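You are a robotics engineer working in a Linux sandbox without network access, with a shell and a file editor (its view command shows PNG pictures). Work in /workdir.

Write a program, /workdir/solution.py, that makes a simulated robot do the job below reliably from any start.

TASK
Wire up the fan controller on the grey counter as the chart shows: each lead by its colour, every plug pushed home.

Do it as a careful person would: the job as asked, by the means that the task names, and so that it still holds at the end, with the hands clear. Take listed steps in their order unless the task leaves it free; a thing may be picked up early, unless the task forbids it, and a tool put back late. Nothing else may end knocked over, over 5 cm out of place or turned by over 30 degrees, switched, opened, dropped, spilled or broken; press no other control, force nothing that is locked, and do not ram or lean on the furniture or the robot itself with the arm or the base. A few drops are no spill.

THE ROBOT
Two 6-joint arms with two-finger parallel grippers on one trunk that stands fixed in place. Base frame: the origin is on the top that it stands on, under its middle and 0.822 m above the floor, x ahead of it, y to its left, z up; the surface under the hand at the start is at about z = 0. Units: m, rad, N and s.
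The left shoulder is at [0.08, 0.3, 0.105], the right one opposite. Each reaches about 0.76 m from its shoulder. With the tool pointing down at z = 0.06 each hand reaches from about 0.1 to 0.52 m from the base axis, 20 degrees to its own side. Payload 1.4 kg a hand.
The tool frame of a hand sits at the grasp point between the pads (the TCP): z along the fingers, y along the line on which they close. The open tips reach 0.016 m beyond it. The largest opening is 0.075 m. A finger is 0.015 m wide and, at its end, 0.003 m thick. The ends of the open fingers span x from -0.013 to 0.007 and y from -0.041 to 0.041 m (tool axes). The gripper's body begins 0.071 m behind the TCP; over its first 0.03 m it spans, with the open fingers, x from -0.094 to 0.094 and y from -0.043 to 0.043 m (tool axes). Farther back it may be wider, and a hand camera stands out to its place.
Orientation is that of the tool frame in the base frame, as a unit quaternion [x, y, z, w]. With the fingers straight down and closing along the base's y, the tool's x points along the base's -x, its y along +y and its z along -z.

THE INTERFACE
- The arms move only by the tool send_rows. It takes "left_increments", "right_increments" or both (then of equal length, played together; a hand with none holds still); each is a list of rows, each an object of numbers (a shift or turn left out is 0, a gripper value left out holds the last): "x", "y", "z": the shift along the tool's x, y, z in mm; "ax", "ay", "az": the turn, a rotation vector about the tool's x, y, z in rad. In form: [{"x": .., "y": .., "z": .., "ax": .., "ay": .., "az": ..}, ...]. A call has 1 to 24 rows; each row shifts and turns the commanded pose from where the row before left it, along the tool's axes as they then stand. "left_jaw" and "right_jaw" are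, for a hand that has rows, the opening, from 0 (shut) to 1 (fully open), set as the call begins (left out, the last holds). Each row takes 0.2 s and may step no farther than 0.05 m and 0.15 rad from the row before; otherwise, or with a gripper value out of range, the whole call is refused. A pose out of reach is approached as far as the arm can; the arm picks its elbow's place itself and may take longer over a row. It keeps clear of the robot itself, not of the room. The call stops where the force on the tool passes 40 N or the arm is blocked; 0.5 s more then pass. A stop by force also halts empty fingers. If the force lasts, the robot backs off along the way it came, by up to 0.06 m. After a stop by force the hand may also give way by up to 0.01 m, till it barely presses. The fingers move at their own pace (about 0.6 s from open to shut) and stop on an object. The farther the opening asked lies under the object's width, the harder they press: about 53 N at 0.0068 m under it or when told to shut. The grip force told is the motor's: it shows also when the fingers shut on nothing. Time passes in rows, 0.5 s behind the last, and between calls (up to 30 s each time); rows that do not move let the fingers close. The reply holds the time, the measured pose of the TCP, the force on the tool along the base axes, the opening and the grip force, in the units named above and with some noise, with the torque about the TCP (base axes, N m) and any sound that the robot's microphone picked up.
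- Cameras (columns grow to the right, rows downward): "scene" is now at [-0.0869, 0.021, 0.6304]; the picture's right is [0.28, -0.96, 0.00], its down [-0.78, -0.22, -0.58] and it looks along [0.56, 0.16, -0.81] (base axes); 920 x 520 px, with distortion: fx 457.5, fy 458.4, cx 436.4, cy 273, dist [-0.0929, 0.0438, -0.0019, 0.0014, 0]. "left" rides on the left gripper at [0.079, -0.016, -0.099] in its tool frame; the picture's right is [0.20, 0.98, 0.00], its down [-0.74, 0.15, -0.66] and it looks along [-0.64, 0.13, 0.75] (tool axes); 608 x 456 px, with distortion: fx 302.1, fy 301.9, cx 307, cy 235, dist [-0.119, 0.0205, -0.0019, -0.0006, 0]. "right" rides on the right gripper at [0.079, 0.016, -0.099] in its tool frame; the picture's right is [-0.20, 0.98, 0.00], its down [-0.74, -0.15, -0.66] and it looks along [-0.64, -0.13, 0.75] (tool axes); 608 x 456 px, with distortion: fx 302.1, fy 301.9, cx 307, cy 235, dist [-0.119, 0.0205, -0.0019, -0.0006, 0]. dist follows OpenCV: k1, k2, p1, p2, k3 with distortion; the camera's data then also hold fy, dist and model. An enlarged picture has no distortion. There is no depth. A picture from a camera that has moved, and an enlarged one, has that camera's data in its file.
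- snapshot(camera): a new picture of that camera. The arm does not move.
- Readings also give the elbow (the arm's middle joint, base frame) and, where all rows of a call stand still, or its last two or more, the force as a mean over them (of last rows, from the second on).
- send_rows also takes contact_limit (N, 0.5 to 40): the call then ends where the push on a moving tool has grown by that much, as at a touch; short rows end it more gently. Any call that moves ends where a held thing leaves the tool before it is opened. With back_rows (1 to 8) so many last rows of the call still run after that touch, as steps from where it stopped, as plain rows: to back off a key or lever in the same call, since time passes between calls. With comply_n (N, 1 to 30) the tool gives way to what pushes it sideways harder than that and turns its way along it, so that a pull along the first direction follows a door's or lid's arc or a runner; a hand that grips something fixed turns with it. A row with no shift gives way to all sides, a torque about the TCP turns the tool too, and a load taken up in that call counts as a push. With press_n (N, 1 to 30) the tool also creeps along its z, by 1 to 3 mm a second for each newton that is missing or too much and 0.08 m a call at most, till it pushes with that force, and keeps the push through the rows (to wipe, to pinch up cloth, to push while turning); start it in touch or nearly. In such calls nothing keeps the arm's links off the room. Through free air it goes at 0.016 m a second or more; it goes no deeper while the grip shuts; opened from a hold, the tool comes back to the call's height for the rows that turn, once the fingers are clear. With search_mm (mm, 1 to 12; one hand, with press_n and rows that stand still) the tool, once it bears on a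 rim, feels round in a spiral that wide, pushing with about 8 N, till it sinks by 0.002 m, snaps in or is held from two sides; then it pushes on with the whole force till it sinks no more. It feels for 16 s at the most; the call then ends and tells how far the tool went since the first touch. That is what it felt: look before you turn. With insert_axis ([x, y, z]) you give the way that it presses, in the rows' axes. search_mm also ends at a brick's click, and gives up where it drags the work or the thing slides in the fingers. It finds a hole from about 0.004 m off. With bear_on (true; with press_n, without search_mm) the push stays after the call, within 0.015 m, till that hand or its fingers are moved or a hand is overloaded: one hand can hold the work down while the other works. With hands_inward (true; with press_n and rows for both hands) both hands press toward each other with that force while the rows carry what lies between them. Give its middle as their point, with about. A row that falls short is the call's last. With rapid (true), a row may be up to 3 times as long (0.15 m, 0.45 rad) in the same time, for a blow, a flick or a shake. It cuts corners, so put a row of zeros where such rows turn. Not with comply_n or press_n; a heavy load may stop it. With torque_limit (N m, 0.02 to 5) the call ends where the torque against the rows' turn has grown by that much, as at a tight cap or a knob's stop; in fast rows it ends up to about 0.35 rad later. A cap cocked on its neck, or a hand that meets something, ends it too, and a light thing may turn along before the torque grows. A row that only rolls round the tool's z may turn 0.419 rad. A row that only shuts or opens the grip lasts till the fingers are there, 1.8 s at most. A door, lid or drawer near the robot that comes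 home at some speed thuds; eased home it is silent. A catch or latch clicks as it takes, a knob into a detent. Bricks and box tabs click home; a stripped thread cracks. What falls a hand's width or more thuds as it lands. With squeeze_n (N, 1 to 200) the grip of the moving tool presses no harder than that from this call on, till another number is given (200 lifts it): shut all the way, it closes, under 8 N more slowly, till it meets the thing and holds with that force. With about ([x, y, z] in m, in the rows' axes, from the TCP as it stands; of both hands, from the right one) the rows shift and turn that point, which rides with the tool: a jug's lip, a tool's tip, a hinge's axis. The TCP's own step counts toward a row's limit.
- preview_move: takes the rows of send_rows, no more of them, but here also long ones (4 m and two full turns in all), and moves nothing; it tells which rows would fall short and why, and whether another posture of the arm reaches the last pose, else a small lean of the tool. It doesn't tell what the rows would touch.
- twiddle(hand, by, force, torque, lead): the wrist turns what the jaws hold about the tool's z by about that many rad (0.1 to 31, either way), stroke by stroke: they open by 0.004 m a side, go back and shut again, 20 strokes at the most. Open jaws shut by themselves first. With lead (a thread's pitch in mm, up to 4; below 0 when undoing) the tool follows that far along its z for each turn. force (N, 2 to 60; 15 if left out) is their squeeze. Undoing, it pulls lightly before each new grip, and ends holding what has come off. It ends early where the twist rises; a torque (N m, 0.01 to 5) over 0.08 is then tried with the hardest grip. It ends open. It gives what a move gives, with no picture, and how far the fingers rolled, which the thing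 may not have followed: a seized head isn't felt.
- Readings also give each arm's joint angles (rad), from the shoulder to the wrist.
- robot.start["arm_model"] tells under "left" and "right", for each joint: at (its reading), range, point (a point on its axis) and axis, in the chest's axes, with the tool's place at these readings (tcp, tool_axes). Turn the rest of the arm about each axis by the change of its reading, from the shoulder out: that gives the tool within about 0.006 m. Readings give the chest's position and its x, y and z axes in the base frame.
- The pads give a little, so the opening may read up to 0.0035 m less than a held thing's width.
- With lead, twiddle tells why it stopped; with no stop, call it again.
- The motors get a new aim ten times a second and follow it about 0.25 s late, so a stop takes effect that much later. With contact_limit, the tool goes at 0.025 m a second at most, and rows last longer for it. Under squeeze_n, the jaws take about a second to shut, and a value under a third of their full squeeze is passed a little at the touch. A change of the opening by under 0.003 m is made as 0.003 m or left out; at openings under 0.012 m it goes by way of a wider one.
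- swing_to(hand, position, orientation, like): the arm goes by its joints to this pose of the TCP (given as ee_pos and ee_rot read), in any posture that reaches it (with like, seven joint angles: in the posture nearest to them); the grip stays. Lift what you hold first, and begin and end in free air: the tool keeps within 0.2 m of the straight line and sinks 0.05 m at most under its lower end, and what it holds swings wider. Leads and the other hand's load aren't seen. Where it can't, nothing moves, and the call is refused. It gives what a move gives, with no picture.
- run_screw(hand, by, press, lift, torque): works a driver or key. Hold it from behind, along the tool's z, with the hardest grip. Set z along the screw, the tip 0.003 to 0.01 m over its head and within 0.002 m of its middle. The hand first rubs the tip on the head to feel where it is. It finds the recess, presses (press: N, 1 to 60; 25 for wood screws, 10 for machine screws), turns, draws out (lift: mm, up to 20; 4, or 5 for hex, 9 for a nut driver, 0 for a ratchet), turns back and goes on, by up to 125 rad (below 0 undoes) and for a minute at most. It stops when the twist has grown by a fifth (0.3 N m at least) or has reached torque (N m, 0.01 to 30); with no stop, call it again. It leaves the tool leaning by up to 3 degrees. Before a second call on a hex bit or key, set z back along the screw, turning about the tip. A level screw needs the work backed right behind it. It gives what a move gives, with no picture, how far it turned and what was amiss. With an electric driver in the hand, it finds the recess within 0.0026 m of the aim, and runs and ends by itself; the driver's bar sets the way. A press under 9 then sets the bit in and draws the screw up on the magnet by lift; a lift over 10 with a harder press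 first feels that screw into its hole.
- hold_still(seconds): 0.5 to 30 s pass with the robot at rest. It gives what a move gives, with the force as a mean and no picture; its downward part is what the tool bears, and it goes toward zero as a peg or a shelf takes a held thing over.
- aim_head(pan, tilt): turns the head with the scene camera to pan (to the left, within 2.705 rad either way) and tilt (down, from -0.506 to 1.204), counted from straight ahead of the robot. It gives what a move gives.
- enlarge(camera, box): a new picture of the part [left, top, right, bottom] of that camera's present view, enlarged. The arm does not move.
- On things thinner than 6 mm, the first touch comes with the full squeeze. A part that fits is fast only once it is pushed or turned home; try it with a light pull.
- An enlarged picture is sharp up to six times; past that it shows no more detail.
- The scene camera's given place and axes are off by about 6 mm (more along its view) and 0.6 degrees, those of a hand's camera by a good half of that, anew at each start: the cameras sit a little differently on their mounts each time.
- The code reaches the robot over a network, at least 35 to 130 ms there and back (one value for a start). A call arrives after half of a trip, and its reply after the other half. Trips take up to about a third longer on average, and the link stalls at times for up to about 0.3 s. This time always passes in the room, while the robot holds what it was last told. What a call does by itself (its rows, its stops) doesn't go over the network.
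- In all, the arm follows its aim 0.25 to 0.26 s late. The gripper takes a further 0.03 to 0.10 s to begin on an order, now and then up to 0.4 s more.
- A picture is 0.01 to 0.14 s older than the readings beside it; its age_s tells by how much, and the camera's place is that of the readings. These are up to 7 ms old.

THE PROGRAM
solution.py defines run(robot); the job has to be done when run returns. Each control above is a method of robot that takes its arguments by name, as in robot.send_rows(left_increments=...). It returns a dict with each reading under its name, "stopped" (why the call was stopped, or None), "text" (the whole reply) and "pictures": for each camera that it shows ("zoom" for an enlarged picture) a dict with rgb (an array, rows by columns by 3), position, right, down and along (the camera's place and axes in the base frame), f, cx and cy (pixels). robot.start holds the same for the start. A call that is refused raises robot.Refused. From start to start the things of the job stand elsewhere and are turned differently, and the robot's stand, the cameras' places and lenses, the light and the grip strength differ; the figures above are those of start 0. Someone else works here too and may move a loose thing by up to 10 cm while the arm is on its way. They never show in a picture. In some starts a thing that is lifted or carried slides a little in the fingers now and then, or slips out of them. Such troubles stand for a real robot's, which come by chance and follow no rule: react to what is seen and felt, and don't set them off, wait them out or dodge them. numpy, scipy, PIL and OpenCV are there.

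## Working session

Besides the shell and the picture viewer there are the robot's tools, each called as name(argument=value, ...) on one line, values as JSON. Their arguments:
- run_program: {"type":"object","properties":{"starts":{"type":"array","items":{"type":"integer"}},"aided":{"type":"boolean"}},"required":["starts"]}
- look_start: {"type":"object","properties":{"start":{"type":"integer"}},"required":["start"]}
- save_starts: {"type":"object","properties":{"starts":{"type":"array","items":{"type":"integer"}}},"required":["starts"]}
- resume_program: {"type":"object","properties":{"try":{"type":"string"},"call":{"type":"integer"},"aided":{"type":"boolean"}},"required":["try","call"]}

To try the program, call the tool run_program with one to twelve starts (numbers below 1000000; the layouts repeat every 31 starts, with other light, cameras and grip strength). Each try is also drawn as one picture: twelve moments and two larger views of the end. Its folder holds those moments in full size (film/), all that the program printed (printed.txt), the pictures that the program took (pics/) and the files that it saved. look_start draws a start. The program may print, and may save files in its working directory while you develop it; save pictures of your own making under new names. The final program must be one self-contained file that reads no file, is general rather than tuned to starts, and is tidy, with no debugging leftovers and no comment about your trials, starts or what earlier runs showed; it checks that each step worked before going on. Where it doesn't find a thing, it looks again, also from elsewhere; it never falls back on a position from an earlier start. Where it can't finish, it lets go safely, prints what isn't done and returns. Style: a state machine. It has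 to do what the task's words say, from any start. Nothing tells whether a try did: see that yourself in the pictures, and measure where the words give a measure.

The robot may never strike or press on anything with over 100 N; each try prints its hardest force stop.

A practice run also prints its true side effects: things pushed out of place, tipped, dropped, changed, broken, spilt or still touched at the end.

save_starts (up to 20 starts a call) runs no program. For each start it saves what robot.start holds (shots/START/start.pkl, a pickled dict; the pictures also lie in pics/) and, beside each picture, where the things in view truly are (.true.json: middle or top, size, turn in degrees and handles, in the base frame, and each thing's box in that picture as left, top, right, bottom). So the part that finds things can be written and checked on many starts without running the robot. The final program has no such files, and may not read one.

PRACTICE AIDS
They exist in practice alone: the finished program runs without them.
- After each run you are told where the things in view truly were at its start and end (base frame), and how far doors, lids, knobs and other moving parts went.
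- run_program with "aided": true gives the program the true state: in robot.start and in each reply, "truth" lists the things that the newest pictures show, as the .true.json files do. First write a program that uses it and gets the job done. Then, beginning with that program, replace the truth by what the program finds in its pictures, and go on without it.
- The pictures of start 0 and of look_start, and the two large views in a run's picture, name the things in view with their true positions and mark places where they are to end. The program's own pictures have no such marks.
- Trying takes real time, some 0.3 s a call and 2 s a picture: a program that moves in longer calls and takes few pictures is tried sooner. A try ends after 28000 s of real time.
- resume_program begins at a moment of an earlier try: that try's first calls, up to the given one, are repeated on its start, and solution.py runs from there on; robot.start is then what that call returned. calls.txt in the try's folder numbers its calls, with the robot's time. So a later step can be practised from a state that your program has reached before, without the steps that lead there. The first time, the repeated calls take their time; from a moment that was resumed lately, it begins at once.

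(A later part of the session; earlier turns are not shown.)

```bash
cd /workdir && cat dev/parts/00_head.py dev/parts/10_kin.py dev/parts/20_vision.py
```

```text
"""Wires the fan controller: each plug is picked up, stood upright in the fingers and pushed into its socket."""
import re
from dataclasses import dataclass, replace
from itertools import permutations, product

import cv2
import numpy as np
from numpy.linalg import norm
from scipy.spatial.transform import Rotation

# The chart, in an order that keeps the finished arches of cable on the far side of the working arm.
WIRING = [("red", "controller POWER", "battery POWER"), ("blue", "controller FAN", "blower FAN"),
          ("white", "controller ALARM", "buzzer ALARM"), ("green", "controller MEAT", "hub MEAT"),
          ("yellow", "controller PIT", "hub PIT"), ("orange", "battery LIGHT", "grill LIGHT")]

# The leads: hue range in degrees, and the measures of their plugs.
HUES = {"red": (-14, 12), "orange": (17, 35), "yellow": (39, 76), "green": (115, 160), "blue": (205, 240)}
PIN_LENGTH = {"yellow": 0.014, "green": 0.014, "white": 0.014, "blue": 0.0095, "red": 0.0095, "orange": 0.0095}
PIN_RADIUS = {"yellow": 0.00175, "green": 0.00175, "white": 0.00175, "blue": 0.00275, "red": 0.00275, "orange": 0.00275}
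TAPER, TIP_SHARE = 0.0019, 0.55  # the length of a pin's tapered end, and what is left of its radius there
BODY, RADIUS, CORNER_RADIUS, CHAMFER = 0.028, 0.0056, 0.006, 0.00065
BOOT = [(-0.029, 0.0039), (-0.037, 0.0029)]  # two places along the boot, from the body's front, and its radii there
TETHER = 0.35  # how far from its seated end a lead's free plug may be taken

# The screwed-down devices, measured from the controller's middle socket: sockets (x, y), blocks (x0, x1, y0, y1, top).
RING_RADIUS, TOP = 0.0095, 0.040
SOCKETS = {
    "controller PIT": (0, 0.1), "controller MEAT": (0, 0.05), "controller ALARM": (0, 0),
    "controller FAN": (0, -0.05), "controller POWER": (0, -0.1),
    "hub PIT": (0.1825, 0.249), "hub MEAT": (0.1825, 0.193), "buzzer ALARM": (0.1825, 0.0705),
    "blower FAN": (0.1825, -0.0595), "battery POWER": (0.1825, -0.1915), "battery LIGHT": (0.1825, -0.2475),
    "grill LIGHT": (0.1825, -0.369)}
CASES = np.array([(-0.034, 0.075, -0.124, 0.124, TOP), (0.149, 0.222, 0.162, 0.279, TOP),
                  (0.149, 0.222, 0.033, 0.107, TOP), (0.149, 0.222, -0.099, -0.018, TOP),
                  (0.149, 0.222, -0.278, -0.160, TOP), (0.149, 0.222, -0.405, -0.331, TOP)])
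TABS = np.array([(0.008, 0.032, -0.146, 0.146, 0.005), (0.173, 0.198, -0.427, 0.301, 0.005)])
BACKDROP = np.array([(0.230, 0.290, 0.239, 0.259, 0.135), (0.230, 0.290, 0.183, 0.203, 0.135),  # probes
                     (0.222, 0.262, 0.048, 0.092, 0.07), (0.222, 0.295, -0.138, -0.020, 0.045),  # beacon, blower
                     (0.220, 0.290, -0.379, -0.359, 0.14), (0.265, 0.325, -0.397, -0.341, 0.135),  # lamp
                     (0.285, 0.400, -0.300, 0.220, 0.50)])  # chart

# The robot: links, joint ranges, and what stands on the counter (base frame).
SIDE = {"left": 1, "right": -1}
UPPER_ARM, FOREARM, FOREARM_BEND, WRIST, HAND = 0.264, 0.2522, 0.2403, 0.074, np.array([0.044, 0.0, 0.166])
JOINT_LOW = np.array([-2.58, -1.535, 0.55, -1.535, -1.535, -2.059])
JOINT_HIGH = np.array([2.58, 2.059, 3.054, 1.535, 1.535, 2.059])
WRIST_STIFFNESS = np.array([13.0, 11.0, 9.0])
JOINT_LAG = np.array([2.0, 5.0, 4.0, 9.0, 9.0, 8.0]) / 1000  # how far friction leaves a joint behind its command
PARK = {"left": np.array([1.45, 0.25, 1.1, 1.3, 0.0, 0.0]), "right": np.array([-0.9, -0.2, 1.5, 1.4, 0.0, 0.0])}
ROBOT_FEET = np.array([(0.0, 0.125, 0.24, 0.36, 0.165), (0.0, 0.125, -0.36, -0.24, 0.165),
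                       (0.02, 0.10, 0.20, 0.40, 0.02), (0.02, 0.10, -0.40, -0.20, 0.02),
                       (-0.10, 0.07, -0.07, 0.07, 0.70)])

# The hand (tool frame): edges of an open finger, balls (x, y, z, radius) that fill a finger and the rest.
FINGER_EDGES = np.array([
    [[0.0045, 0.0373, 0.0158], [-0.0036, 0.0373, 0.0159]], [[-0.0033, 0.0373, 0.0164], [-0.0134, 0.0375, 0.0061]],
    [[0.0072, 0.0368, 0.0152], [0.0070, 0.0387, -0.0199]], [[0.0072, 0.0402, 0.0144], [0.0069, 0.0442, -0.0069]]])
FINGER_BALLS = np.vstack([[(0.001, 0.002, 0.011, 0.004), (0.001, 0.004, -0.020, 0.006), (-0.003, 0.012, -0.050, 0.012)],
                          np.linspace((-0.012, 0.002, 0.001, 0.004), (-0.086, 0.008, -0.068, 0.006), 7)])
HAND_BALLS = np.array([(x, y, -0.092, 0.02) for x in (-0.074, -0.044, -0.012) for y in (-0.023, 0.023)]
                      + [(-0.044, 0, -0.13, 0.04), (-0.044, 0, -0.18, 0.04), (0.04, 0, -0.11, 0.02),
                         (0.088, -0.012, -0.11, 0.02), (0.088, 0.012, -0.11, 0.02)])
PINCH = np.array([0.001, 0.0, 0.011])  # where the pads hold a plug
REACH = 0.021  # how far the plug's body is to stand out from there
FULL_OPENING, PICK_OPENING = 0.075, 0.020
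LIGHT_GRIP, FIRM_GRIP = 1.5, 200
LOOKOUT_HEIGHT = 0.19
TOUCH_FORCE, ENTRY_FORCE, HOME_FORCE, GREATEST_FORCE = 4.5, 11, 15, 23
PICK_ANGLES = np.radians([35, 46, 57, 66, 76])  # between the fingers and a plug as it is taken
PICK_ROLLS = (0, 0.25, -0.25)
INSERT_TILTS = np.radians(np.arange(11, 37, 3))
STEEPEST_TILT, GREATEST_LEAN = np.radians([40, 34])

# How far off a held plug may be from the expected reach, offset, side, angle and slew.
DOUBT_TAKEN = np.array([0.005, 0.004, 0.0012, 0.18, 0.04])
DOUBT_FIRM = np.array([0.0007, 0.0007, 0.0008, 0.03, 0.02])
DOUBT_SLIPPED = np.array([0.007, 0.005, 0.0012, 0.60, 0.04])

# How far off a socket's ring may be from where it is expected: across the view, along it and in lean.
RING_SOUGHT, RING_NEARED, RING_KNOWN = (0.026, 0.015, 0.14), (0.007, 0.006, 0.04), (0.007, 0.002, 0.012)

UP = np.array([0.0, 0.0, 1.0])


class Setback(Exception):
    """A step did not work; the job goes on from a fresh look."""


def unit(vectors):
    return vectors / np.maximum(norm(vectors, axis=-1, keepdims=True), 1e-12)


def ramp(values, zero, one):
    return np.clip((values - zero) / (one - zero), 0, 1)


def wrap(angle):
    return (angle + np.pi) % (2 * np.pi) - np.pi


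def lattice(*values):
    """Every combination of these values, one to a row."""
    return np.stack(np.meshgrid(*values), axis=-1).reshape(-1, len(values))


def bearing(vector):
    return np.arctan2(vector[1], vector[0])


def direction(heading, rise=0.0):
    return np.stack([np.cos(heading) * np.cos(rise), np.sin(heading) * np.cos(rise), np.sin(rise) + 0 * heading], axis=-1)


# --------------------------------------------------------------------------- kinematics

def about(axis, angle):
    """Rotation about the x (0), y (1) or z (2) axis."""
    i, j = (axis + 1) % 3, (axis + 2) % 3
    matrix = np.eye(3)
    matrix[i, i] = matrix[j, j] = np.cos(angle)
    matrix[j, i], matrix[i, j] = np.sin(angle), -np.sin(angle)
    return matrix


def turn_between(start, end):
    """The shortest rotation that takes one direction to another."""
    axis = np.cross(start, end)
    return Rotation.from_rotvec(unit(axis) * np.arctan2(norm(axis), start @ end)).as_matrix()


def tool_axes(heading, tilt):
    """Fingers down with the camera's side toward heading; a positive tilt raises the camera."""
    return about(2, heading) @ about(1, -tilt) @ about(0, np.pi)


def shoulder(hand):
    return np.array([0.06, 0.3 * SIDE[hand], 0.105])


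def forward(hand, joints):
    swing, lift, elbow, pitch, yaw, roll = joints
    reach = sum(length * np.array([np.sin(angle), 0, np.cos(angle)]) for length, angle in (
        (UPPER_ARM, lift), (FOREARM, lift + elbow - FOREARM_BEND), (WRIST, lift + elbow + pitch)))
    axes = about(2, swing) @ about(1, lift + elbow + pitch) @ about(0, yaw) @ about(2, roll)
    return shoulder(hand) + about(2, swing) @ (reach + [0.02, 0, 0]) + axes @ HAND, axes


def inverse(hand, place, axes, spare=0.0):
    """Joint angles for a tool pose, or None unless every joint has that much to spare."""
    wrist = place - axes @ HAND - shoulder(hand)
    swing = bearing(wrist)
    local = about(2, -swing) @ axes
    pitch = np.arctan2(local[0, 2], local[2, 2]) % (2 * np.pi)
    out, up = norm(wrist[:2]) - 0.02 - WRIST * np.sin(pitch), wrist[2] - WRIST * np.cos(pitch)
    cosine = (out ** 2 + up ** 2 - UPPER_ARM ** 2 - FOREARM ** 2) / (2 * UPPER_ARM * FOREARM)
    if abs(cosine) > 1 or norm(wrist[:2]) < 0.07:
        return None
    bend = np.arccos(cosine)
    lift = np.arctan2(out, up) - np.arctan2(FOREARM * np.sin(bend), UPPER_ARM + FOREARM * cosine)
    joints = np.array([swing, lift, bend + FOREARM_BEND, pitch - lift - bend - FOREARM_BEND,
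                       np.arcsin(np.clip(-local[1, 2], -1, 1)), np.arctan2(local[1, 0], local[1, 1])])
    return joints if np.all((joints > JOINT_LOW + spare) & (joints < JOINT_HIGH - spare)) else None


def jacobian(hand, joints, point):
    """How a point of the tool moves with each joint."""
    places = np.array([place + axes @ point for place, axes in (
        forward(hand, joints + 1e-5 * step) for step in np.eye(7, 6))])
    return (places[:6] - places[6]).T / 1e-5


def moved(hand, joints, place):
    """The same arm with its tool at this place, by the shoulder and the elbow alone."""
    joints = joints.copy()
    for _ in range(6):
        slopes = jacobian(hand, joints, np.zeros(3))[:, :3]
        joints[:3] += np.clip(np.linalg.lstsq(slopes, place - forward(hand, joints)[0], rcond=None)[0], -0.3, 0.3)
        joints = np.clip(joints, JOINT_LOW + 0.02, JOINT_HIGH - 0.02)
    return joints


def at_height(hand, joints, height):
    return moved(hand, joints, np.array([*forward(hand, joints)[0][:2], height]))


def steps_through(postures, count):
    """Postures at even steps along the straight lines of the joints through these ones."""
    return [start + (end - start) * part / count for start, end in zip(postures, postures[1:])
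            for part in range(count)] + [postures[-1]]


def link_points(hand, joints):
    """Points along the upper arm and the forearm."""
    place, axes = forward(hand, joints)
    elbow = shoulder(hand) + about(2, joints[0]) @ [0.02 + UPPER_ARM * np.sin(joints[1]), 0, UPPER_ARM * np.cos(joints[1])]
    return np.array(steps_through([shoulder(hand), elbow, place - axes @ HAND], 12))


def hand_balls(place, axes, opening):
    """Centres and radii of balls that fill the hand."""
    finger = FINGER_BALLS + [0, opening / 2, 0, 0]
    balls = np.vstack([finger, finger * [1, -1, 1, 1], HAND_BALLS])
    return place + balls[:, :3] @ axes.T, balls[:, 3]


def block_distance(points, blocks):
    """Distance of each point from the nearest block."""
    low = np.column_stack([blocks[:, 0], blocks[:, 2], -np.ones(len(blocks))])
    outside = np.maximum(low - points[..., None, :], points[..., None, :] - blocks[:, [1, 3, 4]])
    return (norm(np.maximum(outside, 0), axis=-1) + np.minimum(outside.max(axis=-1), 0)).min(axis=-1)


# --------------------------------------------------------------------------- pictures

class View:
    """A picture with its pinhole camera."""

    def __init__(self, rgb, origin, axes, focal, centre):
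        self.rgb, self.origin, self.axes = rgb, np.array(origin, float), np.array(axes, float)
        self.focal, self.centre = float(focal), np.array(centre, float)

    @classmethod
    def of(cls, picture):
        return cls(np.asarray(picture["rgb"], np.float32), picture["position"],
                   [picture["right"], picture["down"], picture["along"]],
                   picture["f"], (picture["cx"], picture["cy"]))

    def project(self, points):
        local = (np.asarray(points, float) - self.origin) @ self.axes.T
        return self.centre + self.focal * local[..., :2] / np.maximum(local[..., 2:], 1e-3)

    def ray(self, pixels):
        flat = (np.asarray(pixels, float) - self.centre) / self.focal
        return unit(flat @ self.axes[:2] + self.axes[2])

    def at_height(self, pixels, height):
        ray = self.ray(pixels)
        return self.origin + ray * (height - self.origin[2]) / np.minimum(ray[..., 2:], -1e-3)

    def scale(self, point):
        """Pixels to a metre at this point."""
        return self.focal / max((point - self.origin) @ self.axes[2], 0.02)

    def shows(self, points, border=0):
        pixels = self.project(points)
        return np.all((pixels > border) & (pixels < np.array(self.rgb.shape[1::-1]) - border), axis=-1)

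    def around(self, point, half):
        """The part of the picture within half pixels of a point."""
        left, top = corner = np.maximum(self.project(point).astype(int) - half, 0)
        return View(self.rgb[top:top + 2 * half, left:left + 2 * half], self.origin, self.axes, self.focal,
                    self.centre - corner)

    def colour_map(self, colour, grey, shaded=False):
        """How much each pixel looks like that lead (0 to 1); grey is the counter's colour in this camera.

        Where white may be shaded, every grey counts as 1 and what is brighter than its surroundings as 2.
        """
        rgb = np.minimum(cv2.GaussianBlur(self.rgb, (0, 0), 0.7) / grey, 255 / grey.max()).astype(np.float32)
        hue, saturation, value = cv2.split(cv2.cvtColor(rgb, cv2.COLOR_RGB2HSV))
        if colour == "white":
            if shaded:
                return (ramp(value, 0.15, 0.3) * ramp(saturation, 0.45, 0.3)
                        * (1 + ramp(value / np.median(value), 1.15, 1.45)))
            return ramp(rgb.mean(axis=2), 1.14, 1.36) * ramp(saturation, 0.30, 0.20)
        low, high = HUES[colour]
        hue = (hue + 60) % 360 - 60
        return (ramp(hue, low - 3, low + 2) * ramp(hue, high + 3, high - 2)
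                * ramp(saturation * np.maximum(value, 1), 0.2, 0.4) * ramp(value, 0.2, 0.4))

    def edge_map(self, floor=0.035):
        """Edge tensors (xx, xy, yy) that reach 1 on any clear edge, faint or strong."""
        image = cv2.GaussianBlur(np.sqrt(self.rgb + 10), (0, 0), 1.2)
        dx, dy = (cv2.Sobel(image, cv2.CV_32F, i, 1 - i, scale=0.125) for i in (1, 0))
        tensor = np.dstack([(a * b).mean(axis=2) for a, b in ((dx, dx), (dx, dy), (dy, dy))])
        strongest = cv2.dilate(tensor[..., 0] + tensor[..., 2], np.ones((7, 7), np.uint8))
        return tensor / (strongest + floor ** 2)[..., None]


def stitch(views):
    """One view from several overlapping enlargements of the same camera, brought to the first one's exposure."""
    focal = views[0].focal
    low = np.min([-view.centre / view.focal for view in views], axis=0)
    high = np.max([(np.array(view.rgb.shape[1::-1]) - view.centre) / view.focal for view in views], axis=0)
    width, height = ((high - low) * focal).astype(int)
    rgb = np.zeros((height, width, 3), np.float32)
    for view in views:
        scale = focal / view.focal
        placing = np.column_stack([scale * np.eye(2), -low * focal - scale * view.centre])
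        part = cv2.warpAffine(view.rgb + 1, placing, (width, height), borderValue=(np.nan,) * 3)
        inside = np.isfinite(part[..., 0])
        shared = inside & (rgb[..., 0] > 0)
        rgb[inside] = part[inside] * (np.median(rgb[shared] / part[shared], axis=0) if shared.any() else 1)
< truncated lines 295-392 >
...direction(heading, rise)
        centres = seed + shift[:, None] * axes
        scores = outline_score(view, mask, centres, axes, 0.002) + 0.05 * rise
        best = scores.argmax()
        if scores[best] < 0.45:
            continue
        basis = np.vstack([view.axes[:2], unit(seed - view.origin)])

        def score(trials, gap):
            return (outline_score(view, mask, centres[best] + trials[:, :3] @ basis, direction(*trials[:, 3:].T), gap)
                    - 0.01 * (trials[:, 2] / depth_doubt) ** 2 - 0.08 * abs(trials[:, 4]))

        pose = [0, 0, 0, heading[best], rise[best]]
        pose, _ = climb(lambda t: score(t, 0.0014), pose, [0.002, 0.002, depth_doubt, 0.12, 0.2], 6, 100)
        value = score(pose[None], 0.0018)[0]
        pose, _ = climb(lambda t: score(t, 0.0007), pose, [0.0007, 0.0007, depth_doubt / 2, 0.04, 0.1], 6, 100)
        found.append((value, centres[best] + pose[:3] @ basis, direction(*pose[3:])))
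    found.sort(key=lambda plug: -plug[0])
    distinct = []
    for plug in found:
        if all(norm(view.project(plug[1]) - view.project(other[1])) > 0.0095 * view.scale(plug[1])
               for other in distinct):
            distinct.append(plug)
    return distinct


def fit_hand_camera(views):
    """Where a hand camera truly sits (tool frame), from the edges of the open fingers; also the fit's score."""
    edges = sum(view.edge_map() for view in views) / len(views)
    lines = np.concatenate([FINGER_EDGES, FINGER_EDGES * [1, -1, 1]])

    def score(shifts, edges):
        ends = views[0].project(lines - shifts[:, None, None, :])
        return edge_support(edges, ends[:, :, 0], ends[:, :, 1], 12).mean(axis=1)

    grid = lattice(*[np.linspace(-0.012, 0.012, 21)] * 3)
    fits = [climb(lambda shifts: score(shifts, edges), shift, [0.0007] * 3, 6, 80)
            for shift in grid[np.argsort(-score(grid, widen(edges, 3)))[:8]]]
    shift, value = max(fits, key=lambda fit: fit[1])
    return views[0].origin + shift, value


def ridge_points(view, fronts, axes, rolls, behind):
    """The picture's points of a plug's four nearest ridges, at these distances behind its front."""
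    side, toward = facing_frame(view, fronts, axes)
    turns = (wrap(6 * rolls[:, None]) / 6 + np.arange(4) * np.pi / 3)[..., None]
    corners = fronts[:, None] + CORNER_RADIUS * (np.cos(turns) * side[:, None] + np.sin(turns) * toward[:, None])
    return [view.project(corners - length * axes[:, None]) for length in behind]


def line_support(edges, corners, count):
    """Mean edge strength along lines through corners."""
    return np.average(edge_support(edges, corners[:, :-1], corners[:, 1:], count), axis=1,
                      weights=norm(np.diff(corners, axis=1), axis=-1) + 1e-6)


def plug_edges(view, edges, colour, fronts, axes, rolls, bare):
    """How well a plug's sides (so far as they are bare), ridges, ends, pin and boot lie on edges, and none on its faces."""
    front, near, farther, middle, back = ridge_points(view, fronts, axes, rolls, (0, 0.002, 0.0035, bare * BODY, BODY))
    sideways = facing_frame(view, fronts, axes)[0][:, None] * [[1], [-1]]
    root, tip, heel, tail = (view.project((fronts + along * axes)[:, None] + radius * sideways) for along, radius in (
        (0.3 * PIN_LENGTH[colour], PIN_RADIUS[colour]), (PIN_LENGTH[colour] - 0.002, PIN_RADIUS[colour]), *BOOT))

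    def lengthwise(starts, ends):
        return edge_support(edges, starts, ends, 10).mean(axis=1)

    def crosswise(corners):
        return line_support(edges, corners, 6)

    return (2 * lengthwise(front[:, ::3], middle[:, ::3]) + 1.5 * lengthwise(front[:, 1:3], back[:, 1:3])
            + lengthwise(root, tip) + 2.5 * crosswise(front) + bare * (1.8 * crosswise(back) + lengthwise(heel, tail))
            - 1.2 * np.maximum(crosswise(near), crosswise(farther))) / (7 + 2.8 * bare)


def plug_ends(view, edges, colour, fronts, axes, rolls):
    """How well the pin's tapered tip and the body's chamfered rear lie on edges; they tell the foreshortening."""
    side, toward = (vectors[:, None] for vectors in facing_frame(view, fronts, axes))
    slant = np.sum(axes * unit(fronts - view.origin), axis=1)[:, None]

    def circle(along, radius, turns):
        offsets = along[..., None] * axes[:, None] + radius[..., None] * (
            np.cos(turns)[..., None] * side + np.sin(turns)[..., None] * toward)
        return view.project(fronts[:, None] + offsets)

    outward, length, radius = np.radians(np.linspace(15, 165, 7)), PIN_LENGTH[colour], PIN_RADIUS[colour]
    sideways, forward = np.cos(outward), np.sin(outward)
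    on_end = TAPER * np.sqrt(1 - slant ** 2) * forward > (1 - TIP_SHARE) * radius * np.hypot(sideways, forward * slant)
    tip = circle(length - TAPER * ~on_end, radius * np.where(on_end, TIP_SHARE, 1), np.arctan2(forward * slant, sideways))
    turns = np.radians(np.linspace(55, 125, 7))
    hexagon = CORNER_RADIUS * np.cos(np.pi / 6) / np.cos((turns - rolls[:, None]) % (np.pi / 3) - np.pi / 6)
    rear = [circle(np.array(-BODY - cut), hexagon - cut, turns) for cut in (0, CHAMFER)]
    return 0.4 * line_support(edges, tip, 3) + 0.3 * sum(line_support(edges, line, 3) for line in rear)


def plug_likeness(view, edges, mask, colour, fronts, axes, rolls, bare, gap=0.0012):
    """How well a plug fits a close picture: its edges, its colour, and how sharply that ends at its sides and front."""
    side, toward = facing_frame(view, fronts, axes)
    slant = np.sign(np.sum(axes * (view.origin - fronts), axis=1))[:, None]
    along, across = np.tile([0.15, 0.45, 0.75], 2) * bare * BODY, np.repeat([1, -1], 3)
    cap = np.array([-0.8, -0.55, 0.55, 0.8])

    def tint(lengthwise, sideways, depth):
        points = (fronts[:, None] + lengthwise[:, None] * axes[:, None]
                  + sideways[:, None] * side[:, None] + depth[..., None] * toward[:, None])
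        return sample(mask, view.project(points)).mean(axis=1)

    bulge = -slant * np.sqrt(1 - cap ** 2) * RADIUS
    sides = tint(-along, across * (RADIUS - gap), 0 * along) - tint(-along, across * (RADIUS + gap), 0 * along)
    front = tint(0 * cap - gap, cap * RADIUS, bulge) - tint(0 * cap + gap, cap * RADIUS, bulge)
    face = tint(-np.array([gap, gap, *along[:3]]), np.array([-0.2, 0.2, 0, 0, 0]) * RADIUS, np.full(5, RADIUS))
    shape = plug_edges(view, edges, colour, fronts, axes, rolls, bare)
    return shape + 0.4 * np.clip((sides + front) / 2, shape, 1) + 0.4 * np.minimum(face - 1, 0)


def fit_loose_plug(view, mask, colour, centre, axis, reach, turn, depth_doubt):
    """Centre, axis and score of the plug that lies within reach of centre and within a turn of axis."""
    edges, sight = view.edge_map(), unit(centre - view.origin)
    coarse, wide = (widen(edges, size * view.scale(centre)) for size in (0.001, 0.0005))

    def pose(trials):
        return centre + trials[:, :3] @ [[1, 0, 0], [0, 1, 0], sight], direction(*trials[:, 3:5].T)

    def likeness(trials, edges):
        centres, axes = pose(trials)
        return plug_likeness(view, edges, mask, colour, centres + BODY / 2 * axes, axes, trials[:, 5], 1)

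    def score(trials, edges):
        return (likeness(trials, edges) - 0.02 * (trials[:, 2] / depth_doubt) ** 2 - 0.15 * abs(trials[:, 4])
                - 2 * norm(trials[:, :2], axis=1))

    span = np.arange(-reach, reach, 0.0017)
    grid = lattice(span, span, [0], bearing(axis) + np.arange(-turn, turn + 0.01, 0.15), [0, -0.6], [0.25])
    grid = grid[(norm(grid[:, :2], axis=1) < reach) & (sample(mask, view.project(pose(grid)[0])) > 0.3)]
    if not len(grid):
        return centre, axis, 0
    scores = np.concatenate([score(part, coarse) for part in np.array_split(grid, 1 + len(grid) // 4000)])
    fits = []
    for _ in range(4):
        trial = grid[scores.argmax()]
        scores[norm((grid - trial) * [1, 1, 0, 0.01, 0.01, 0], axis=1) < 0.004] = -1
        trial, _ = climb(lambda t: score(t, wide), trial, [0.001, 0.001, depth_doubt, 0.07, 0.2, 0.3], 8, 120)
        fits.append(climb(lambda t: score(t, edges), trial, [0.0003, 0.0003, depth_doubt / 3, 0.015, 0.07, 0.08], 8, 120))
        if fits[-1][1] > 0.85:
            break
    trial = max(fits, key=lambda fit: fit[1])[0][None]
    return *(part[0] for part in pose(trial)), likeness(trial, edges)[0]


def held_pose(trials):
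    """Front face centre and axis (tool frame) of a plug in the fingers, from reach, offset, side, angle and slew."""
    reach, offset, side, angle, slew = trials.T[:5]
    axes = unit(np.stack([np.sin(angle), slew, np.cos(angle)], axis=-1))
    across = np.stack([np.cos(angle), 0 * angle, -np.sin(angle)], axis=-1)
    return PINCH + reach[:, None] * axes + offset[:, None] * across + side[:, None] * [0, 1, 0], axes


def foreshortened(view, pose, turns):
    """Poses of a held plug that are turned toward or away from the camera, with its front edge the same in the picture."""
    front, axis = held_pose(pose[None])
    toward = facing_frame(view, front, axis)[1]
    cos, sin = np.cos(turns)[:, None], np.sin(turns)[:, None]
    axes = cos * axis + sin * toward
    x, y, z = (front + RADIUS * (toward - cos * toward + sin * axis) - PINCH).T
    angle, flat = np.arctan2(axes[:, 0], axes[:, 2]), norm(axes[:, ::2], axis=1)
    reach = (x * np.sin(angle) + z * np.cos(angle)) / flat
    return np.column_stack([reach, x * np.cos(angle) - z * np.sin(angle), y - reach * axes[:, 1], angle,
                            axes[:, 1] / flat, np.full(len(turns), pose[5])])


def fit_held_plug(view, mask, colour, usual, doubt):
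    """Pose parameters of the plug in the fingers (view in the tool frame), and the fit's score."""
    edges = view.edge_map()
    wide = widen(edges, 3)

    def likeness(trials, edges):
        return plug_likeness(view, edges, mask, colour, *held_pose(trials), trials[:, 5], 0.4)

    def score(trials, edges):
        return (likeness(trials, edges) + 0.4 * plug_ends(view, edges, colour, *held_pose(trials), trials[:, 5])
                - 0.02 * (((trials - usual)[:, :5] / doubt) ** 2).sum(axis=1))

    def polish(pose):
        return climb(lambda t: score(t, edges), pose, [0.0003, 0.0005, 0.0002, 0.02, 0.008, 0.04], 10)

    def refine(pose):
        return polish(climb(lambda t: score(t, wide), pose, [0.0012, 0.0015, 0.0006, min(doubt[3], 0.1), 0.02, 0.15], 8)[0])

    fits = [refine(usual)]
    if fits[0][1] < 0.85:
        trials = usual + np.random.default_rng(1).standard_normal((8000, 6)) * [*doubt * [1.3, 0.7, 0.7, 1, 0.7], 1]
        fits += [refine(trial) for trial in trials[np.argsort(-score(trials, widen(edges, 5)))[:2]]]
    trials = foreshortened(view, max(fits, key=lambda fit: fit[1])[0], np.radians(np.arange(-20, 20, 0.5)))
    scores = score(trials, edges)
    peaks = np.flatnonzero((scores >= np.roll(scores, 1)) & (scores >= np.roll(scores, -1)))
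    fits += [polish(trials[peak]) for peak in peaks[np.argsort(-scores[peaks])[:3]]]
    pose = max(fits, key=lambda fit: fit[1])[0]
    return pose, likeness(pose[None], edges)[0]


# --------------------------------------------------------------------------- sockets in pictures

def ring_points(centres, leans, radius, count=48):
    turns = np.linspace(0, 2 * np.pi, count, endpoint=False)
    flat = np.stack([np.cos(turns), np.sin(turns)], axis=-1) * radius
    return centres[:, None] + np.concatenate([np.broadcast_to(flat, (len(centres), count, 2)),
                                              -(leans @ flat.T)[..., None]], axis=-1)


def fit_ring(view, guess, radius, doubt, hidden):
    """Centre and upward normal of the socket's ring near guess, and the share of its rim that was seen.

    doubt tells how far off the guess may be across the view, along it and in lean; hidden marks the held plug's pixels.
    """
    edges = view.edge_map(0.02) * ~hidden[..., None]
    blue = np.log(cv2.GaussianBlur(view.rgb[..., 2], (0, 0), 1.5) + 20)
    basis = np.vstack([view.axes[:2], unit(guess - view.origin)])
    reach, depth, lean = doubt

    def score(trials, edges, gap):
        centres, leans = guess + trials[:, :3] @ basis, trials[:, 3:]
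        rim, inner, outer = (view.project(ring_points(centres, leans, radius + shift)) for shift in (0, -gap, gap))
        tangent = unit(np.roll(rim, -1, axis=1) - np.roll(rim, 1, axis=1))
        brighter = ramp(sample(blue, inner) - sample(blue, outer), 0, 0.05)
        seen = (edge_support(edges, rim - tangent, rim + tangent, 1) * (0.3 + 0.7 * brighter)).mean(axis=1)
        return seen - 0.02 * ((trials[:, 2:] / [depth, lean, lean]) ** 2).sum(axis=1)

    span = np.arange(-reach, reach, 0.0007)
    grid = lattice(span, span, [-depth, 0, depth] if depth > 0.01 else [0], [0], [0])
    wide = widen(edges, 0.0006 * view.scale(guess))
    scores = np.concatenate([score(part, wide, 0.0015) for part in np.array_split(grid, 1 + len(grid) // 8000)])
    spread, fits = np.array([0.0005, 0.0005, depth / 2, lean / 2, lean / 2]), []
    for _ in range(3):
        pose = grid[scores.argmax()]
        scores[norm(grid[:, :2] - pose[:2], axis=1) < 0.004] = -1
        pose, _ = climb(lambda t: score(t, wide, 0.0012), pose, spread, 6, 120)
        fits.append(climb(lambda t: score(t, edges, 0.0008), pose, 0.4 * spread, 10, 120))
        if fits[-1][1] > 0.6:
            break
    pose, value = max(fits, key=lambda fit: fit[1])
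    return guess + pose[:3] @ basis, unit(np.array([*pose[3:], 1])), value


def fit_panel(view):
    """Place of the controller's middle socket, the turn of the panel and the fit's score, from the scene picture."""
    step = 0.001
    xs, ys = np.arange(0.15, 0.72, step), np.arange(-0.45, 0.70, step)
    plane = np.stack(np.broadcast_arrays(xs[:, None], ys, TOP), axis=-1)
    top_view = sample(view.rgb.min(axis=2), view.project(plane))
    radius = np.hypot(*np.mgrid[-13:14, -13:14]) * step
    ring = (ramp(radius, RING_RADIUS + 0.0007, RING_RADIUS - 0.0007) * ramp(radius, 0.001, 0.004)).astype(np.float32)
    likeness = np.maximum(np.pad(cv2.matchTemplate(top_view, ring, cv2.TM_CCOEFF_NORMED), 13), 0) ** 2
    layout = np.array(list(SOCKETS.values()))

    def score(trials, image):
        cos, sin = trials[:, 3:] * np.cos(trials[:, 2:3]), trials[:, 3:] * np.sin(trials[:, 2:3])
        x = trials[:, :1] + cos * layout[:, 0] - sin * layout[:, 1]
        y = trials[:, 1:2] + sin * layout[:, 0] + cos * layout[:, 1]
        return sample(image, np.stack([y - ys[0], x - xs[0]], axis=-1) / step).mean(axis=1)

    grid = lattice(np.arange(0.18, 0.48, 0.004), np.arange(-0.05, 0.40, 0.004), np.linspace(-0.2, 0.2, 21), [1])
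    wide = cv2.GaussianBlur(cv2.dilate(likeness, np.ones((5, 5), np.uint8)), (0, 0), 2)
    scores = np.concatenate([score(part, wide) for part in np.array_split(grid, 10)])
    pose, _ = climb(lambda trials: score(trials, wide), grid[scores.argmax()], [0.002, 0.002, 0.01, 0.01], 6)
    pose, value = climb(lambda trials: score(trials, likeness), pose, [0.001, 0.001, 0.004, 0.004], 8)
    return pose[:2], pose[2], value
```

```bash
cd /workdir && cat dev/parts/30_arm.py dev/parts/40_world.py
```

```text
# --------------------------------------------------------------------------- the arms

def enlarge(robot, camera, box):
    reply = robot.enlarge(camera=camera, box=[int(round(edge)) for edge in box])
    return View.of(reply["pictures"]["zoom"])


def mosaic(robot, camera, low, high):
    """The part of a camera's view between two corners, taken in four enlargements."""
    size = (high - low) * 0.51
    return stitch([enlarge(robot, camera, [*corner, *(corner + size)]) for corner in product(*zip(low, high - size))])


class Arm:
    """One arm: its readings, the pose that it was last told, and its hand camera."""

    def __init__(self, robot, hand):
        self.robot, self.hand = robot, hand
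        self.heard = ""
        self.read(robot.start)
        self.told = self.place, self.axes
        picture = robot.start["pictures"][hand]
        lens = View.of(picture)
        self.lens = View(lens.rgb, (lens.origin - self.place) @ self.axes, lens.axes @ self.axes, lens.focal, lens.centre)
        self.grey = None
        self.offsets = []  # places as the scene camera gave them, and how far off this hand found them
        self.parked = False

    def read(self, reply):
        hand, side = self.hand, SIDE[self.hand]
        self.place = np.array(reply[hand + "_ee_pos"], float)
        self.axes = Rotation.from_quat(reply[hand + "_ee_rot"]).as_matrix()
        self.force = np.array(reply[hand + "_wrist_force"], float)
        self.opening = reply[hand + "_gripper_width"]
        angles = reply[hand + "_joint angles"]
        self.joints = np.array([-side * angles[0], angles[1], angles[3], angles[4],
                                -side * (angles[5] - np.pi / 2), -side * angles[6]])
        self.stopped = reply.get("stopped")
        self.heard += "".join(line for line in reply.get("text", "").splitlines() if line.startswith("heard"))

    @property
    def posture(self):
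        """The joint angles that the arm was last told."""
        joints = inverse(self.hand, *self.told, -0.5)
        return self.joints if joints is None else joints

    def play(self, poses, step, rest=0, opening=None, **options):
        """Leads the tool along straight lines through poses; False if it was stopped or fell short."""
        if opening is not None:
            options[self.hand + "_jaw"] = opening / FULL_OPENING
        path = [self.told]
        for place, axes in poses:
            start, start_axes = path[-1]
            turn = Rotation.from_matrix(start_axes.T @ axes).as_rotvec()
            count = int(np.ceil(max(norm(place - start) / step, norm(turn) / 0.14)))
            path += [(start + (place - start) * part, start_axes @ Rotation.from_rotvec(turn * part).as_matrix())
                     for part in np.arange(1, count + 1) / max(count, 1)]
        path += path[-1:] * rest
        return all(self.send(path[first:first + 25], options) for first in range(0, len(path) - 1, 24))

    def send(self, path, options):
        rows = [dict(zip(("x", "y", "z", "ax", "ay", "az"), map(float, [
            *(end[0] - start[0]) @ start[1] * 1000, *Rotation.from_matrix(start[1].T @ end[1]).as_rotvec()])))
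                for start, end in zip(path, path[1:])]
        reply = self.robot.send_rows(**{self.hand + "_increments": rows}, **options)
        self.read(reply)
        self.told, self.parked = path[-1], False
        if "out of reach" in reply["text"]:
            self.told = self.place, self.axes
            return False
        if self.stopped:
            named = re.search(r"stopped in row (\d+)", reply["text"])
            row = max(int(named[1]), 1) if named else len(rows)
            (start, _), (end, axes) = path[row - 1:row + 1]
            line = unit(end - start)
            self.told = end + line * (line @ (self.place - end)), axes
        return not self.stopped

    def shift(self, offset, turn=np.eye(3), step=0.02, **options):
        """Shifts and turns the told pose (base axes)."""
        return self.play([(self.told[0] + offset, turn @ self.told[1])], step, **options)

    def grip(self, opening, **options):
        self.play([], 1, rest=4, opening=opening, **options)

    def follow(self, postures, step=0.03, **options):
        """Goes through postures along straight lines of the joints."""
        poses = []
        for start, end in zip([self.posture, *postures], postures):
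            for count in range(1, 200):
                leg = [forward(self.hand, start + (end - start) * part / count) for part in range(count + 1)]
                if all(norm(a[0] - b[0]) < step and np.trace(a[1].T @ b[1]) > 1 + 2 * np.cos(0.13)
                       for a, b in zip(leg, leg[1:])):
                    break
            poses += leg[1:]
        return self.play(poses, step, **options)

    def solve(self, place, axes):
        joints = inverse(self.hand, place, axes, -0.05)
        if joints is None:
            raise Setback("the place is out of reach")
        return joints

    def settle(self, offset, turn=np.eye(3)):
        """Shifts and turns the tool finely: each joint arrives as if the hand sank, so that it always lags alike."""
        place, axes = self.told[0] + offset, turn @ self.told[1]
        joints = self.solve(place, axes)
        rising = self.solve(place + 0.006 * UP, axes) - joints
        run_up = np.where(rising < -1e-6, -1, 1) * np.maximum(abs(rising), 2.5 * JOINT_LAG)
        return self.follow([joints + run_up, joints], step=0.004, rest=2)

    def bear(self, place, axes, point, force):
        """Goes toward a pose with the soft wrist braced for a downward push of a point of the tool."""
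        joints = self.solve(place, axes)
        joints[3:] -= force * jacobian(self.hand, joints, point)[2, 3:] / WRIST_STIFFNESS
        return self.follow([joints], step=0.003, rest=1)

    def own_place(self, place):
        """Where this arm's readings will put a place that the scene camera gave."""
        weights = [1 / (0.05 ** 2 + norm(place - seen) ** 2) for seen, _ in self.offsets]
        return place + sum(weight * offset for weight, (_, offset) in zip(weights, self.offsets)) / (5 + sum(weights))

    def holds_plug(self):
        return 0.0075 < self.opening < 0.0135

    def look(self, point, width):
        """An enlargement round a point (tool frame), that many of the camera's pixels wide; a view in the tool frame."""
        size = np.array(self.lens.rgb.shape[1::-1], float)
        half = size * min(width / size[0], 1) / 2
        middle = np.clip(self.lens.project(point), half, size - half)
        view = enlarge(self.robot, self.hand, [*(middle - half), *(middle + half)])
        return View(view.rgb, self.lens.origin, self.lens.axes, view.focal, view.centre)

    def in_base(self, view, axes):
        return View(view.rgb, self.place + axes @ view.origin, view.axes @ axes.T, view.focal, view.centre)

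    def look_at(self, point, width):
        return self.in_base(self.look((point - self.place) @ self.axes, width), self.axes)

    def look_round(self):
        """All that the hand camera sees, in the base frame."""
        view = mosaic(self.robot, self.hand, np.zeros(2), np.array(self.lens.rgb.shape[1::-1]))
        return self.in_base(View(view.rgb, self.lens.origin, self.lens.axes, view.focal, view.centre), self.axes)

    def calibrate(self):
        """Finds the hand camera's true place and the counter's colour in it, over three backgrounds."""
        side, views, greys = SIDE[self.hand], [], []
        for x, y in ((0.30, 0.28), (0.27, 0.26), (0.24, 0.24), (0.27, 0.20), (0.30, 0.16)):
            place, axes = np.array([x, y * side, 0.13]), tool_axes(-side * 1.9, 0.15)
            self.follow([self.solve(place, axes)], opening=FULL_OPENING)
            views.append(self.look(PINCH, 270))
            greys.append(np.median(views[-1].rgb[:150].reshape(-1, 3), axis=0))
            if len(views) >= 2:
                origin, score = fit_hand_camera(views)
                if score > 0.55:
                    self.lens.origin = origin
                    break
        self.grey = np.median(greys, axis=0)


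class Stroke:
    """A straight push of a pin's tip, down from where the arm stands, in steps of two millimetres."""

    def __init__(self, arm, tip, gap):
        self.arm, self.tip, self.travel = arm, tip, gap - 0.001
        (self.start, self.axes), self.resting = arm.told, arm.force[2]
        self.force, self.touched, arm.heard = 0, False, ""

    @property
    def snapped(self):
        return "snap" in self.arm.heard

    def advance(self, steps, limit):
        """Goes on by that many steps at most; True if the force has reached its limit. A snap lowers the limit."""
        for _ in range(steps):
            self.travel += 0.002
            self.arm.bear(self.start - self.travel * UP, self.axes, self.tip, (self.force + 3) * self.touched)
            self.force = self.arm.force[2] - self.resting
            self.touched |= self.force > TOUCH_FORCE
            if self.arm.stopped or self.force > min(limit, HOME_FORCE if self.snapped else limit):
                return True
        return False

    def ease(self):
        """Takes the load off and leaves the pin where it is."""
        self.arm.bear(self.start - (self.travel - 0.0005 * self.force) * UP, self.axes, self.tip, 0)


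# --------------------------------------------------------------------------- the counter

@dataclass
class Grip:
    """A hand's way to take a plug: tilted along it, rolled round it, the pin toward the camera's side unless flipped."""
    hand: str
    tilt: float
    roll: float = 0.0
    flipped: bool = False


class Plug:
    """A loose plug: the middle of its body, where its pin points and how far that dips."""

    def __init__(self, centre, axis, score=1.0):
        self.centre, self.heading, self.score = centre, bearing(axis), score
        self.dip = np.arcsin(-axis[2]) if axis[2] < -0.42 else 0.0
        self.axis = direction(self.heading, -self.dip)

    def grasp(self, grip):
        """The tool pose that takes it."""
        axes = tool_axes(self.heading + np.pi * grip.flipped, grip.tilt)
        axes = Rotation.from_rotvec(grip.roll * direction(self.heading)).as_matrix() @ axes
        pinch = self.centre - self.axis * (0 if grip.flipped else REACH - BODY / 2)
        return pinch - axes @ PINCH, axes


class Counter:
    """What the scene camera knows: the devices, the seated plugs and the loose leads."""

    def __init__(self, robot):
        self.robot = robot
        self.origin = self.axes = self.view = self.grey = self.lens = None
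        self.fixed_colours, self.maps, self.seated = {}, {}, {}

    def to_base(self, points):
        return self.origin + np.asarray(points, float) @ self.axes.T

    def to_panel(self, points):
        return (np.asarray(points, float) - self.origin) @ self.axes

    def socket(self, name):
        return self.to_base([*SOCKETS[name], TOP])

    def walls(self):
        """Points along the upper edges of the cases, each with the direction into its wall."""
        for x0, x1, y0, y1, top in CASES:
            for x in np.linspace(x0 + 0.019, x1 - 0.019, 3):
                yield self.to_base([x, y0, top]), self.axes[:, 1]
                yield self.to_base([x, y1, top]), -self.axes[:, 1]
            for y in np.linspace(y0 + 0.019, y1 - 0.019, int((y1 - y0) / 0.024)):
                yield self.to_base([x1, y, top]), -self.axes[:, 0]

    def aim(self, pan, tilt):
        self.robot.aim_head(pan=pan, tilt=tilt)
        self.lens = View.of(self.robot.snapshot(camera="scene")["pictures"]["scene"])

    def photograph(self):
        """Takes a sharp picture of the working area."""
        corners = self.lens.project([[0.05, 0.62, 0], [0.6, 0.62, TOP], [0.6, -0.36, TOP], [0.05, -0.25, 0]])
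        low, high = np.maximum(corners.min(axis=0), 0), np.minimum(corners.max(axis=0), self.lens.rgb.shape[1::-1])
        self.view = mosaic(self.robot, "scene", low, high)
        bare = lattice(np.linspace(0.1, 0.45, 40), np.linspace(-0.2, 0.2, 40), [0])
        self.grey = np.median(sample(self.view.rgb, self.view.project(bare)), axis=0)
        self.maps = {}

    def find_devices(self):
        self.photograph()
        place, turn, score = fit_panel(self.view)
        if score < 0.45:
            return False
        self.origin, self.axes = np.array([*place, 0]), about(2, turn)
        devices = self.cover(np.vstack([CASES, TABS, BACKDROP]), 0.004)
        for colour in PIN_LENGTH:
            fixed = (devices & (self.view.colour_map(colour, self.grey) > 0.3)).astype(np.uint8)
            for point in np.vstack([link_points(hand, PARK[hand]) for hand in SIDE]):
                cv2.circle(fixed, self.view.project(point).astype(int).tolist(), int(0.04 * self.view.scale(point)), 1, -1)
            self.fixed_colours[colour] = cv2.dilate(fixed, np.ones((3, 3), np.uint8)) > 0
        return True

    def cover(self, blocks, margin):
        """The pixels of the scene picture that show these blocks."""
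        image = np.zeros(self.view.rgb.shape[:2], np.uint8)
        for x0, x1, y0, y1, top in blocks:
            corners = list(product((x0 - margin, x1 + margin), (y0 - margin, y1 + margin), (0, top + margin)))
            cv2.fillConvexPoly(image, cv2.convexHull(self.view.project(self.to_base(corners)).astype(np.int32)), 1)
        return image > 0

    def colour_map(self, colour):
        if colour not in self.maps:
            self.maps[colour] = self.view.colour_map(colour, self.grey) * ~self.fixed_colours[colour]
        return self.maps[colour]

    def resting_place(self, view, pixel):
        """Where the sight line through a pixel first comes within a plug's radius of the counter or a case."""
        points = np.array([view.at_height(pixel, height) for height in np.linspace(TOP + 0.006, 0.006, 21)])
        meets = block_distance(self.to_panel(points), CASES) < 0.0062
        point = points[meets.argmax() if meets.any() else -1]
        on_counter = 0 < point[0] < self.origin[0] + 0.27 and -0.45 < point[1] < 0.68
        return point if on_counter and block_distance(point, ROBOT_FEET) > 0 else None

    def in_sight(self, points):
        """Whether the scene camera sees these points, and a plug's length round them, past the cases."""
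        rays = self.view.origin - points
        return block_distance(self.to_panel(points + rays * TOP / rays[:, 2:]), CASES) > 0.02

    def loose_plugs(self, colour, view, mask, grey):
        """The plugs of that colour that are in no socket, judged by their outline and their edges; the likeliest first."""
        standing = [view.project(self.socket(name) + BODY / 2 * UP)
                    for name, seated in self.seated.items() if seated == colour]
        plugs = []
        for outline, centre, axis in find_plugs(view, mask, lambda pixel: self.resting_place(view, pixel))[:6]:
            if all(norm(view.project(centre) - pixel) > 0.014 * view.scale(centre) for pixel in standing):
                part = view.around(centre, int(0.06 * view.scale(centre)))
                centre, axis, score = fit_loose_plug(part, part.colour_map(colour, grey, True), colour,
                                                     centre, axis, 0.006, 0.3, 0.003)
                plugs.append(Plug(centre, axis, (outline + score) / 2))
        plugs.sort(key=lambda plug: -plug.score)
        return [plug for plug in plugs[:3] if plug.score > max(plugs[0].score - 0.15, 0.62)]

    def still_seated(self, name):
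        """Whether the lead's colour shows where that socket's plug should stand."""
        body = self.socket(name) + lattice([-0.003, 0.003], [-0.003, 0, 0.003], np.linspace(0.002, 0.026, 7))
        part = self.view.around(body[0], 60)
        return sample(part.colour_map(self.seated[name], self.grey), part.project(body)).mean() > 0.3

    def clutter(self, colours):
        """A function that gives the distance of points on the counter from the nearest of these leads."""
        xs, ys = np.arange(-0.05, 0.65, 0.002), np.arange(-0.5, 0.75, 0.002)
        pixels = self.view.project(np.stack(np.broadcast_arrays(xs[:, None], ys, 0.003), axis=-1))
        leads = sample(np.max([self.colour_map(colour) for colour in colours], axis=0), pixels) > 0.6
        distance = cv2.distanceTransform((~leads).astype(np.uint8), cv2.DIST_L2, 3) * 0.002
        return lambda points: sample(distance, (points[:, 1::-1] - [ys[0], xs[0]]) / 0.002)

    def clearance(self, place, axes, opening=PICK_OPENING, apart_from=None):
        """The hand's distance from the devices, the seated plugs and the robot's own feet."""
        centres, radii = hand_balls(place, axes, opening)
        standing = [(x - 0.006, x + 0.006, y - 0.006, y + 0.006, TOP + 0.045)
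                    for x, y in (SOCKETS[name] for name in self.seated if name != apart_from)]
        distance = np.minimum(block_distance(self.to_panel(centres), np.vstack([CASES, BACKDROP, *standing])),
                              block_distance(centres, ROBOT_FEET))
        return (distance - radii).min()

    def arch_distance(self, points, finishing=None):
        """How far points are from the upright planes in which the finished leads arch, and one that is being finished."""
        distance = np.ones(len(points))
        for _, *ends in WIRING:
            if set(ends) <= {*self.seated, finishing}:
                start, end = (self.socket(name)[:2] for name in ends)
                part = np.clip((points[:, :2] - start) @ (end - start) / norm(end - start) ** 2, 0, 1)
                distance = np.minimum(distance, norm(points[:, :2] - start - part[:, None] * (end - start), axis=1))
        return distance

    def intrusion(self, place, axes, finishing=None):
        """How much of the hand (0 to 1) is among those arches; a lead that is pushed over stays bent."""
        centres, radii = hand_balls(place, axes, PICK_OPENING)
        return ramp(self.arch_distance(centres, finishing) - radii, 0.05, 0).mean()

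    def route(self, hand, start, end):
        """Postures from one to another, round the front of the finished leads and as low as clears everything."""
        def cost(corners):
            poses = [forward(hand, joints) for joints in steps_through(corners, 8)]
            return sum(norm(place - before[0]) * (1 + 15 * self.intrusion(place, axes))
                       for before, (place, axes) in zip(poses, poses[1:]))

        front = [self.to_base([-0.13, y, 0.1]) for y in (-0.24, -0.1, 0.04, 0.18)]
        options = [[start, *(moved(hand, start + (end - start) * (index + 1) / (count + 1), place)
                             for index, place in enumerate(places)), end]
                   for count in range(3) for places in permutations(front, count)]
        level = steps_through(min(options, key=cost), 6)
        for height in (0.08, 0.11, 0.14, 0.17, 0.20):
            way = [at_height(hand, joints, height) for joints in level]
            if all(self.clearance(*forward(hand, joints)) > 0.025 for joints in way[1:-1]):
                break
        return [*way, end]
```

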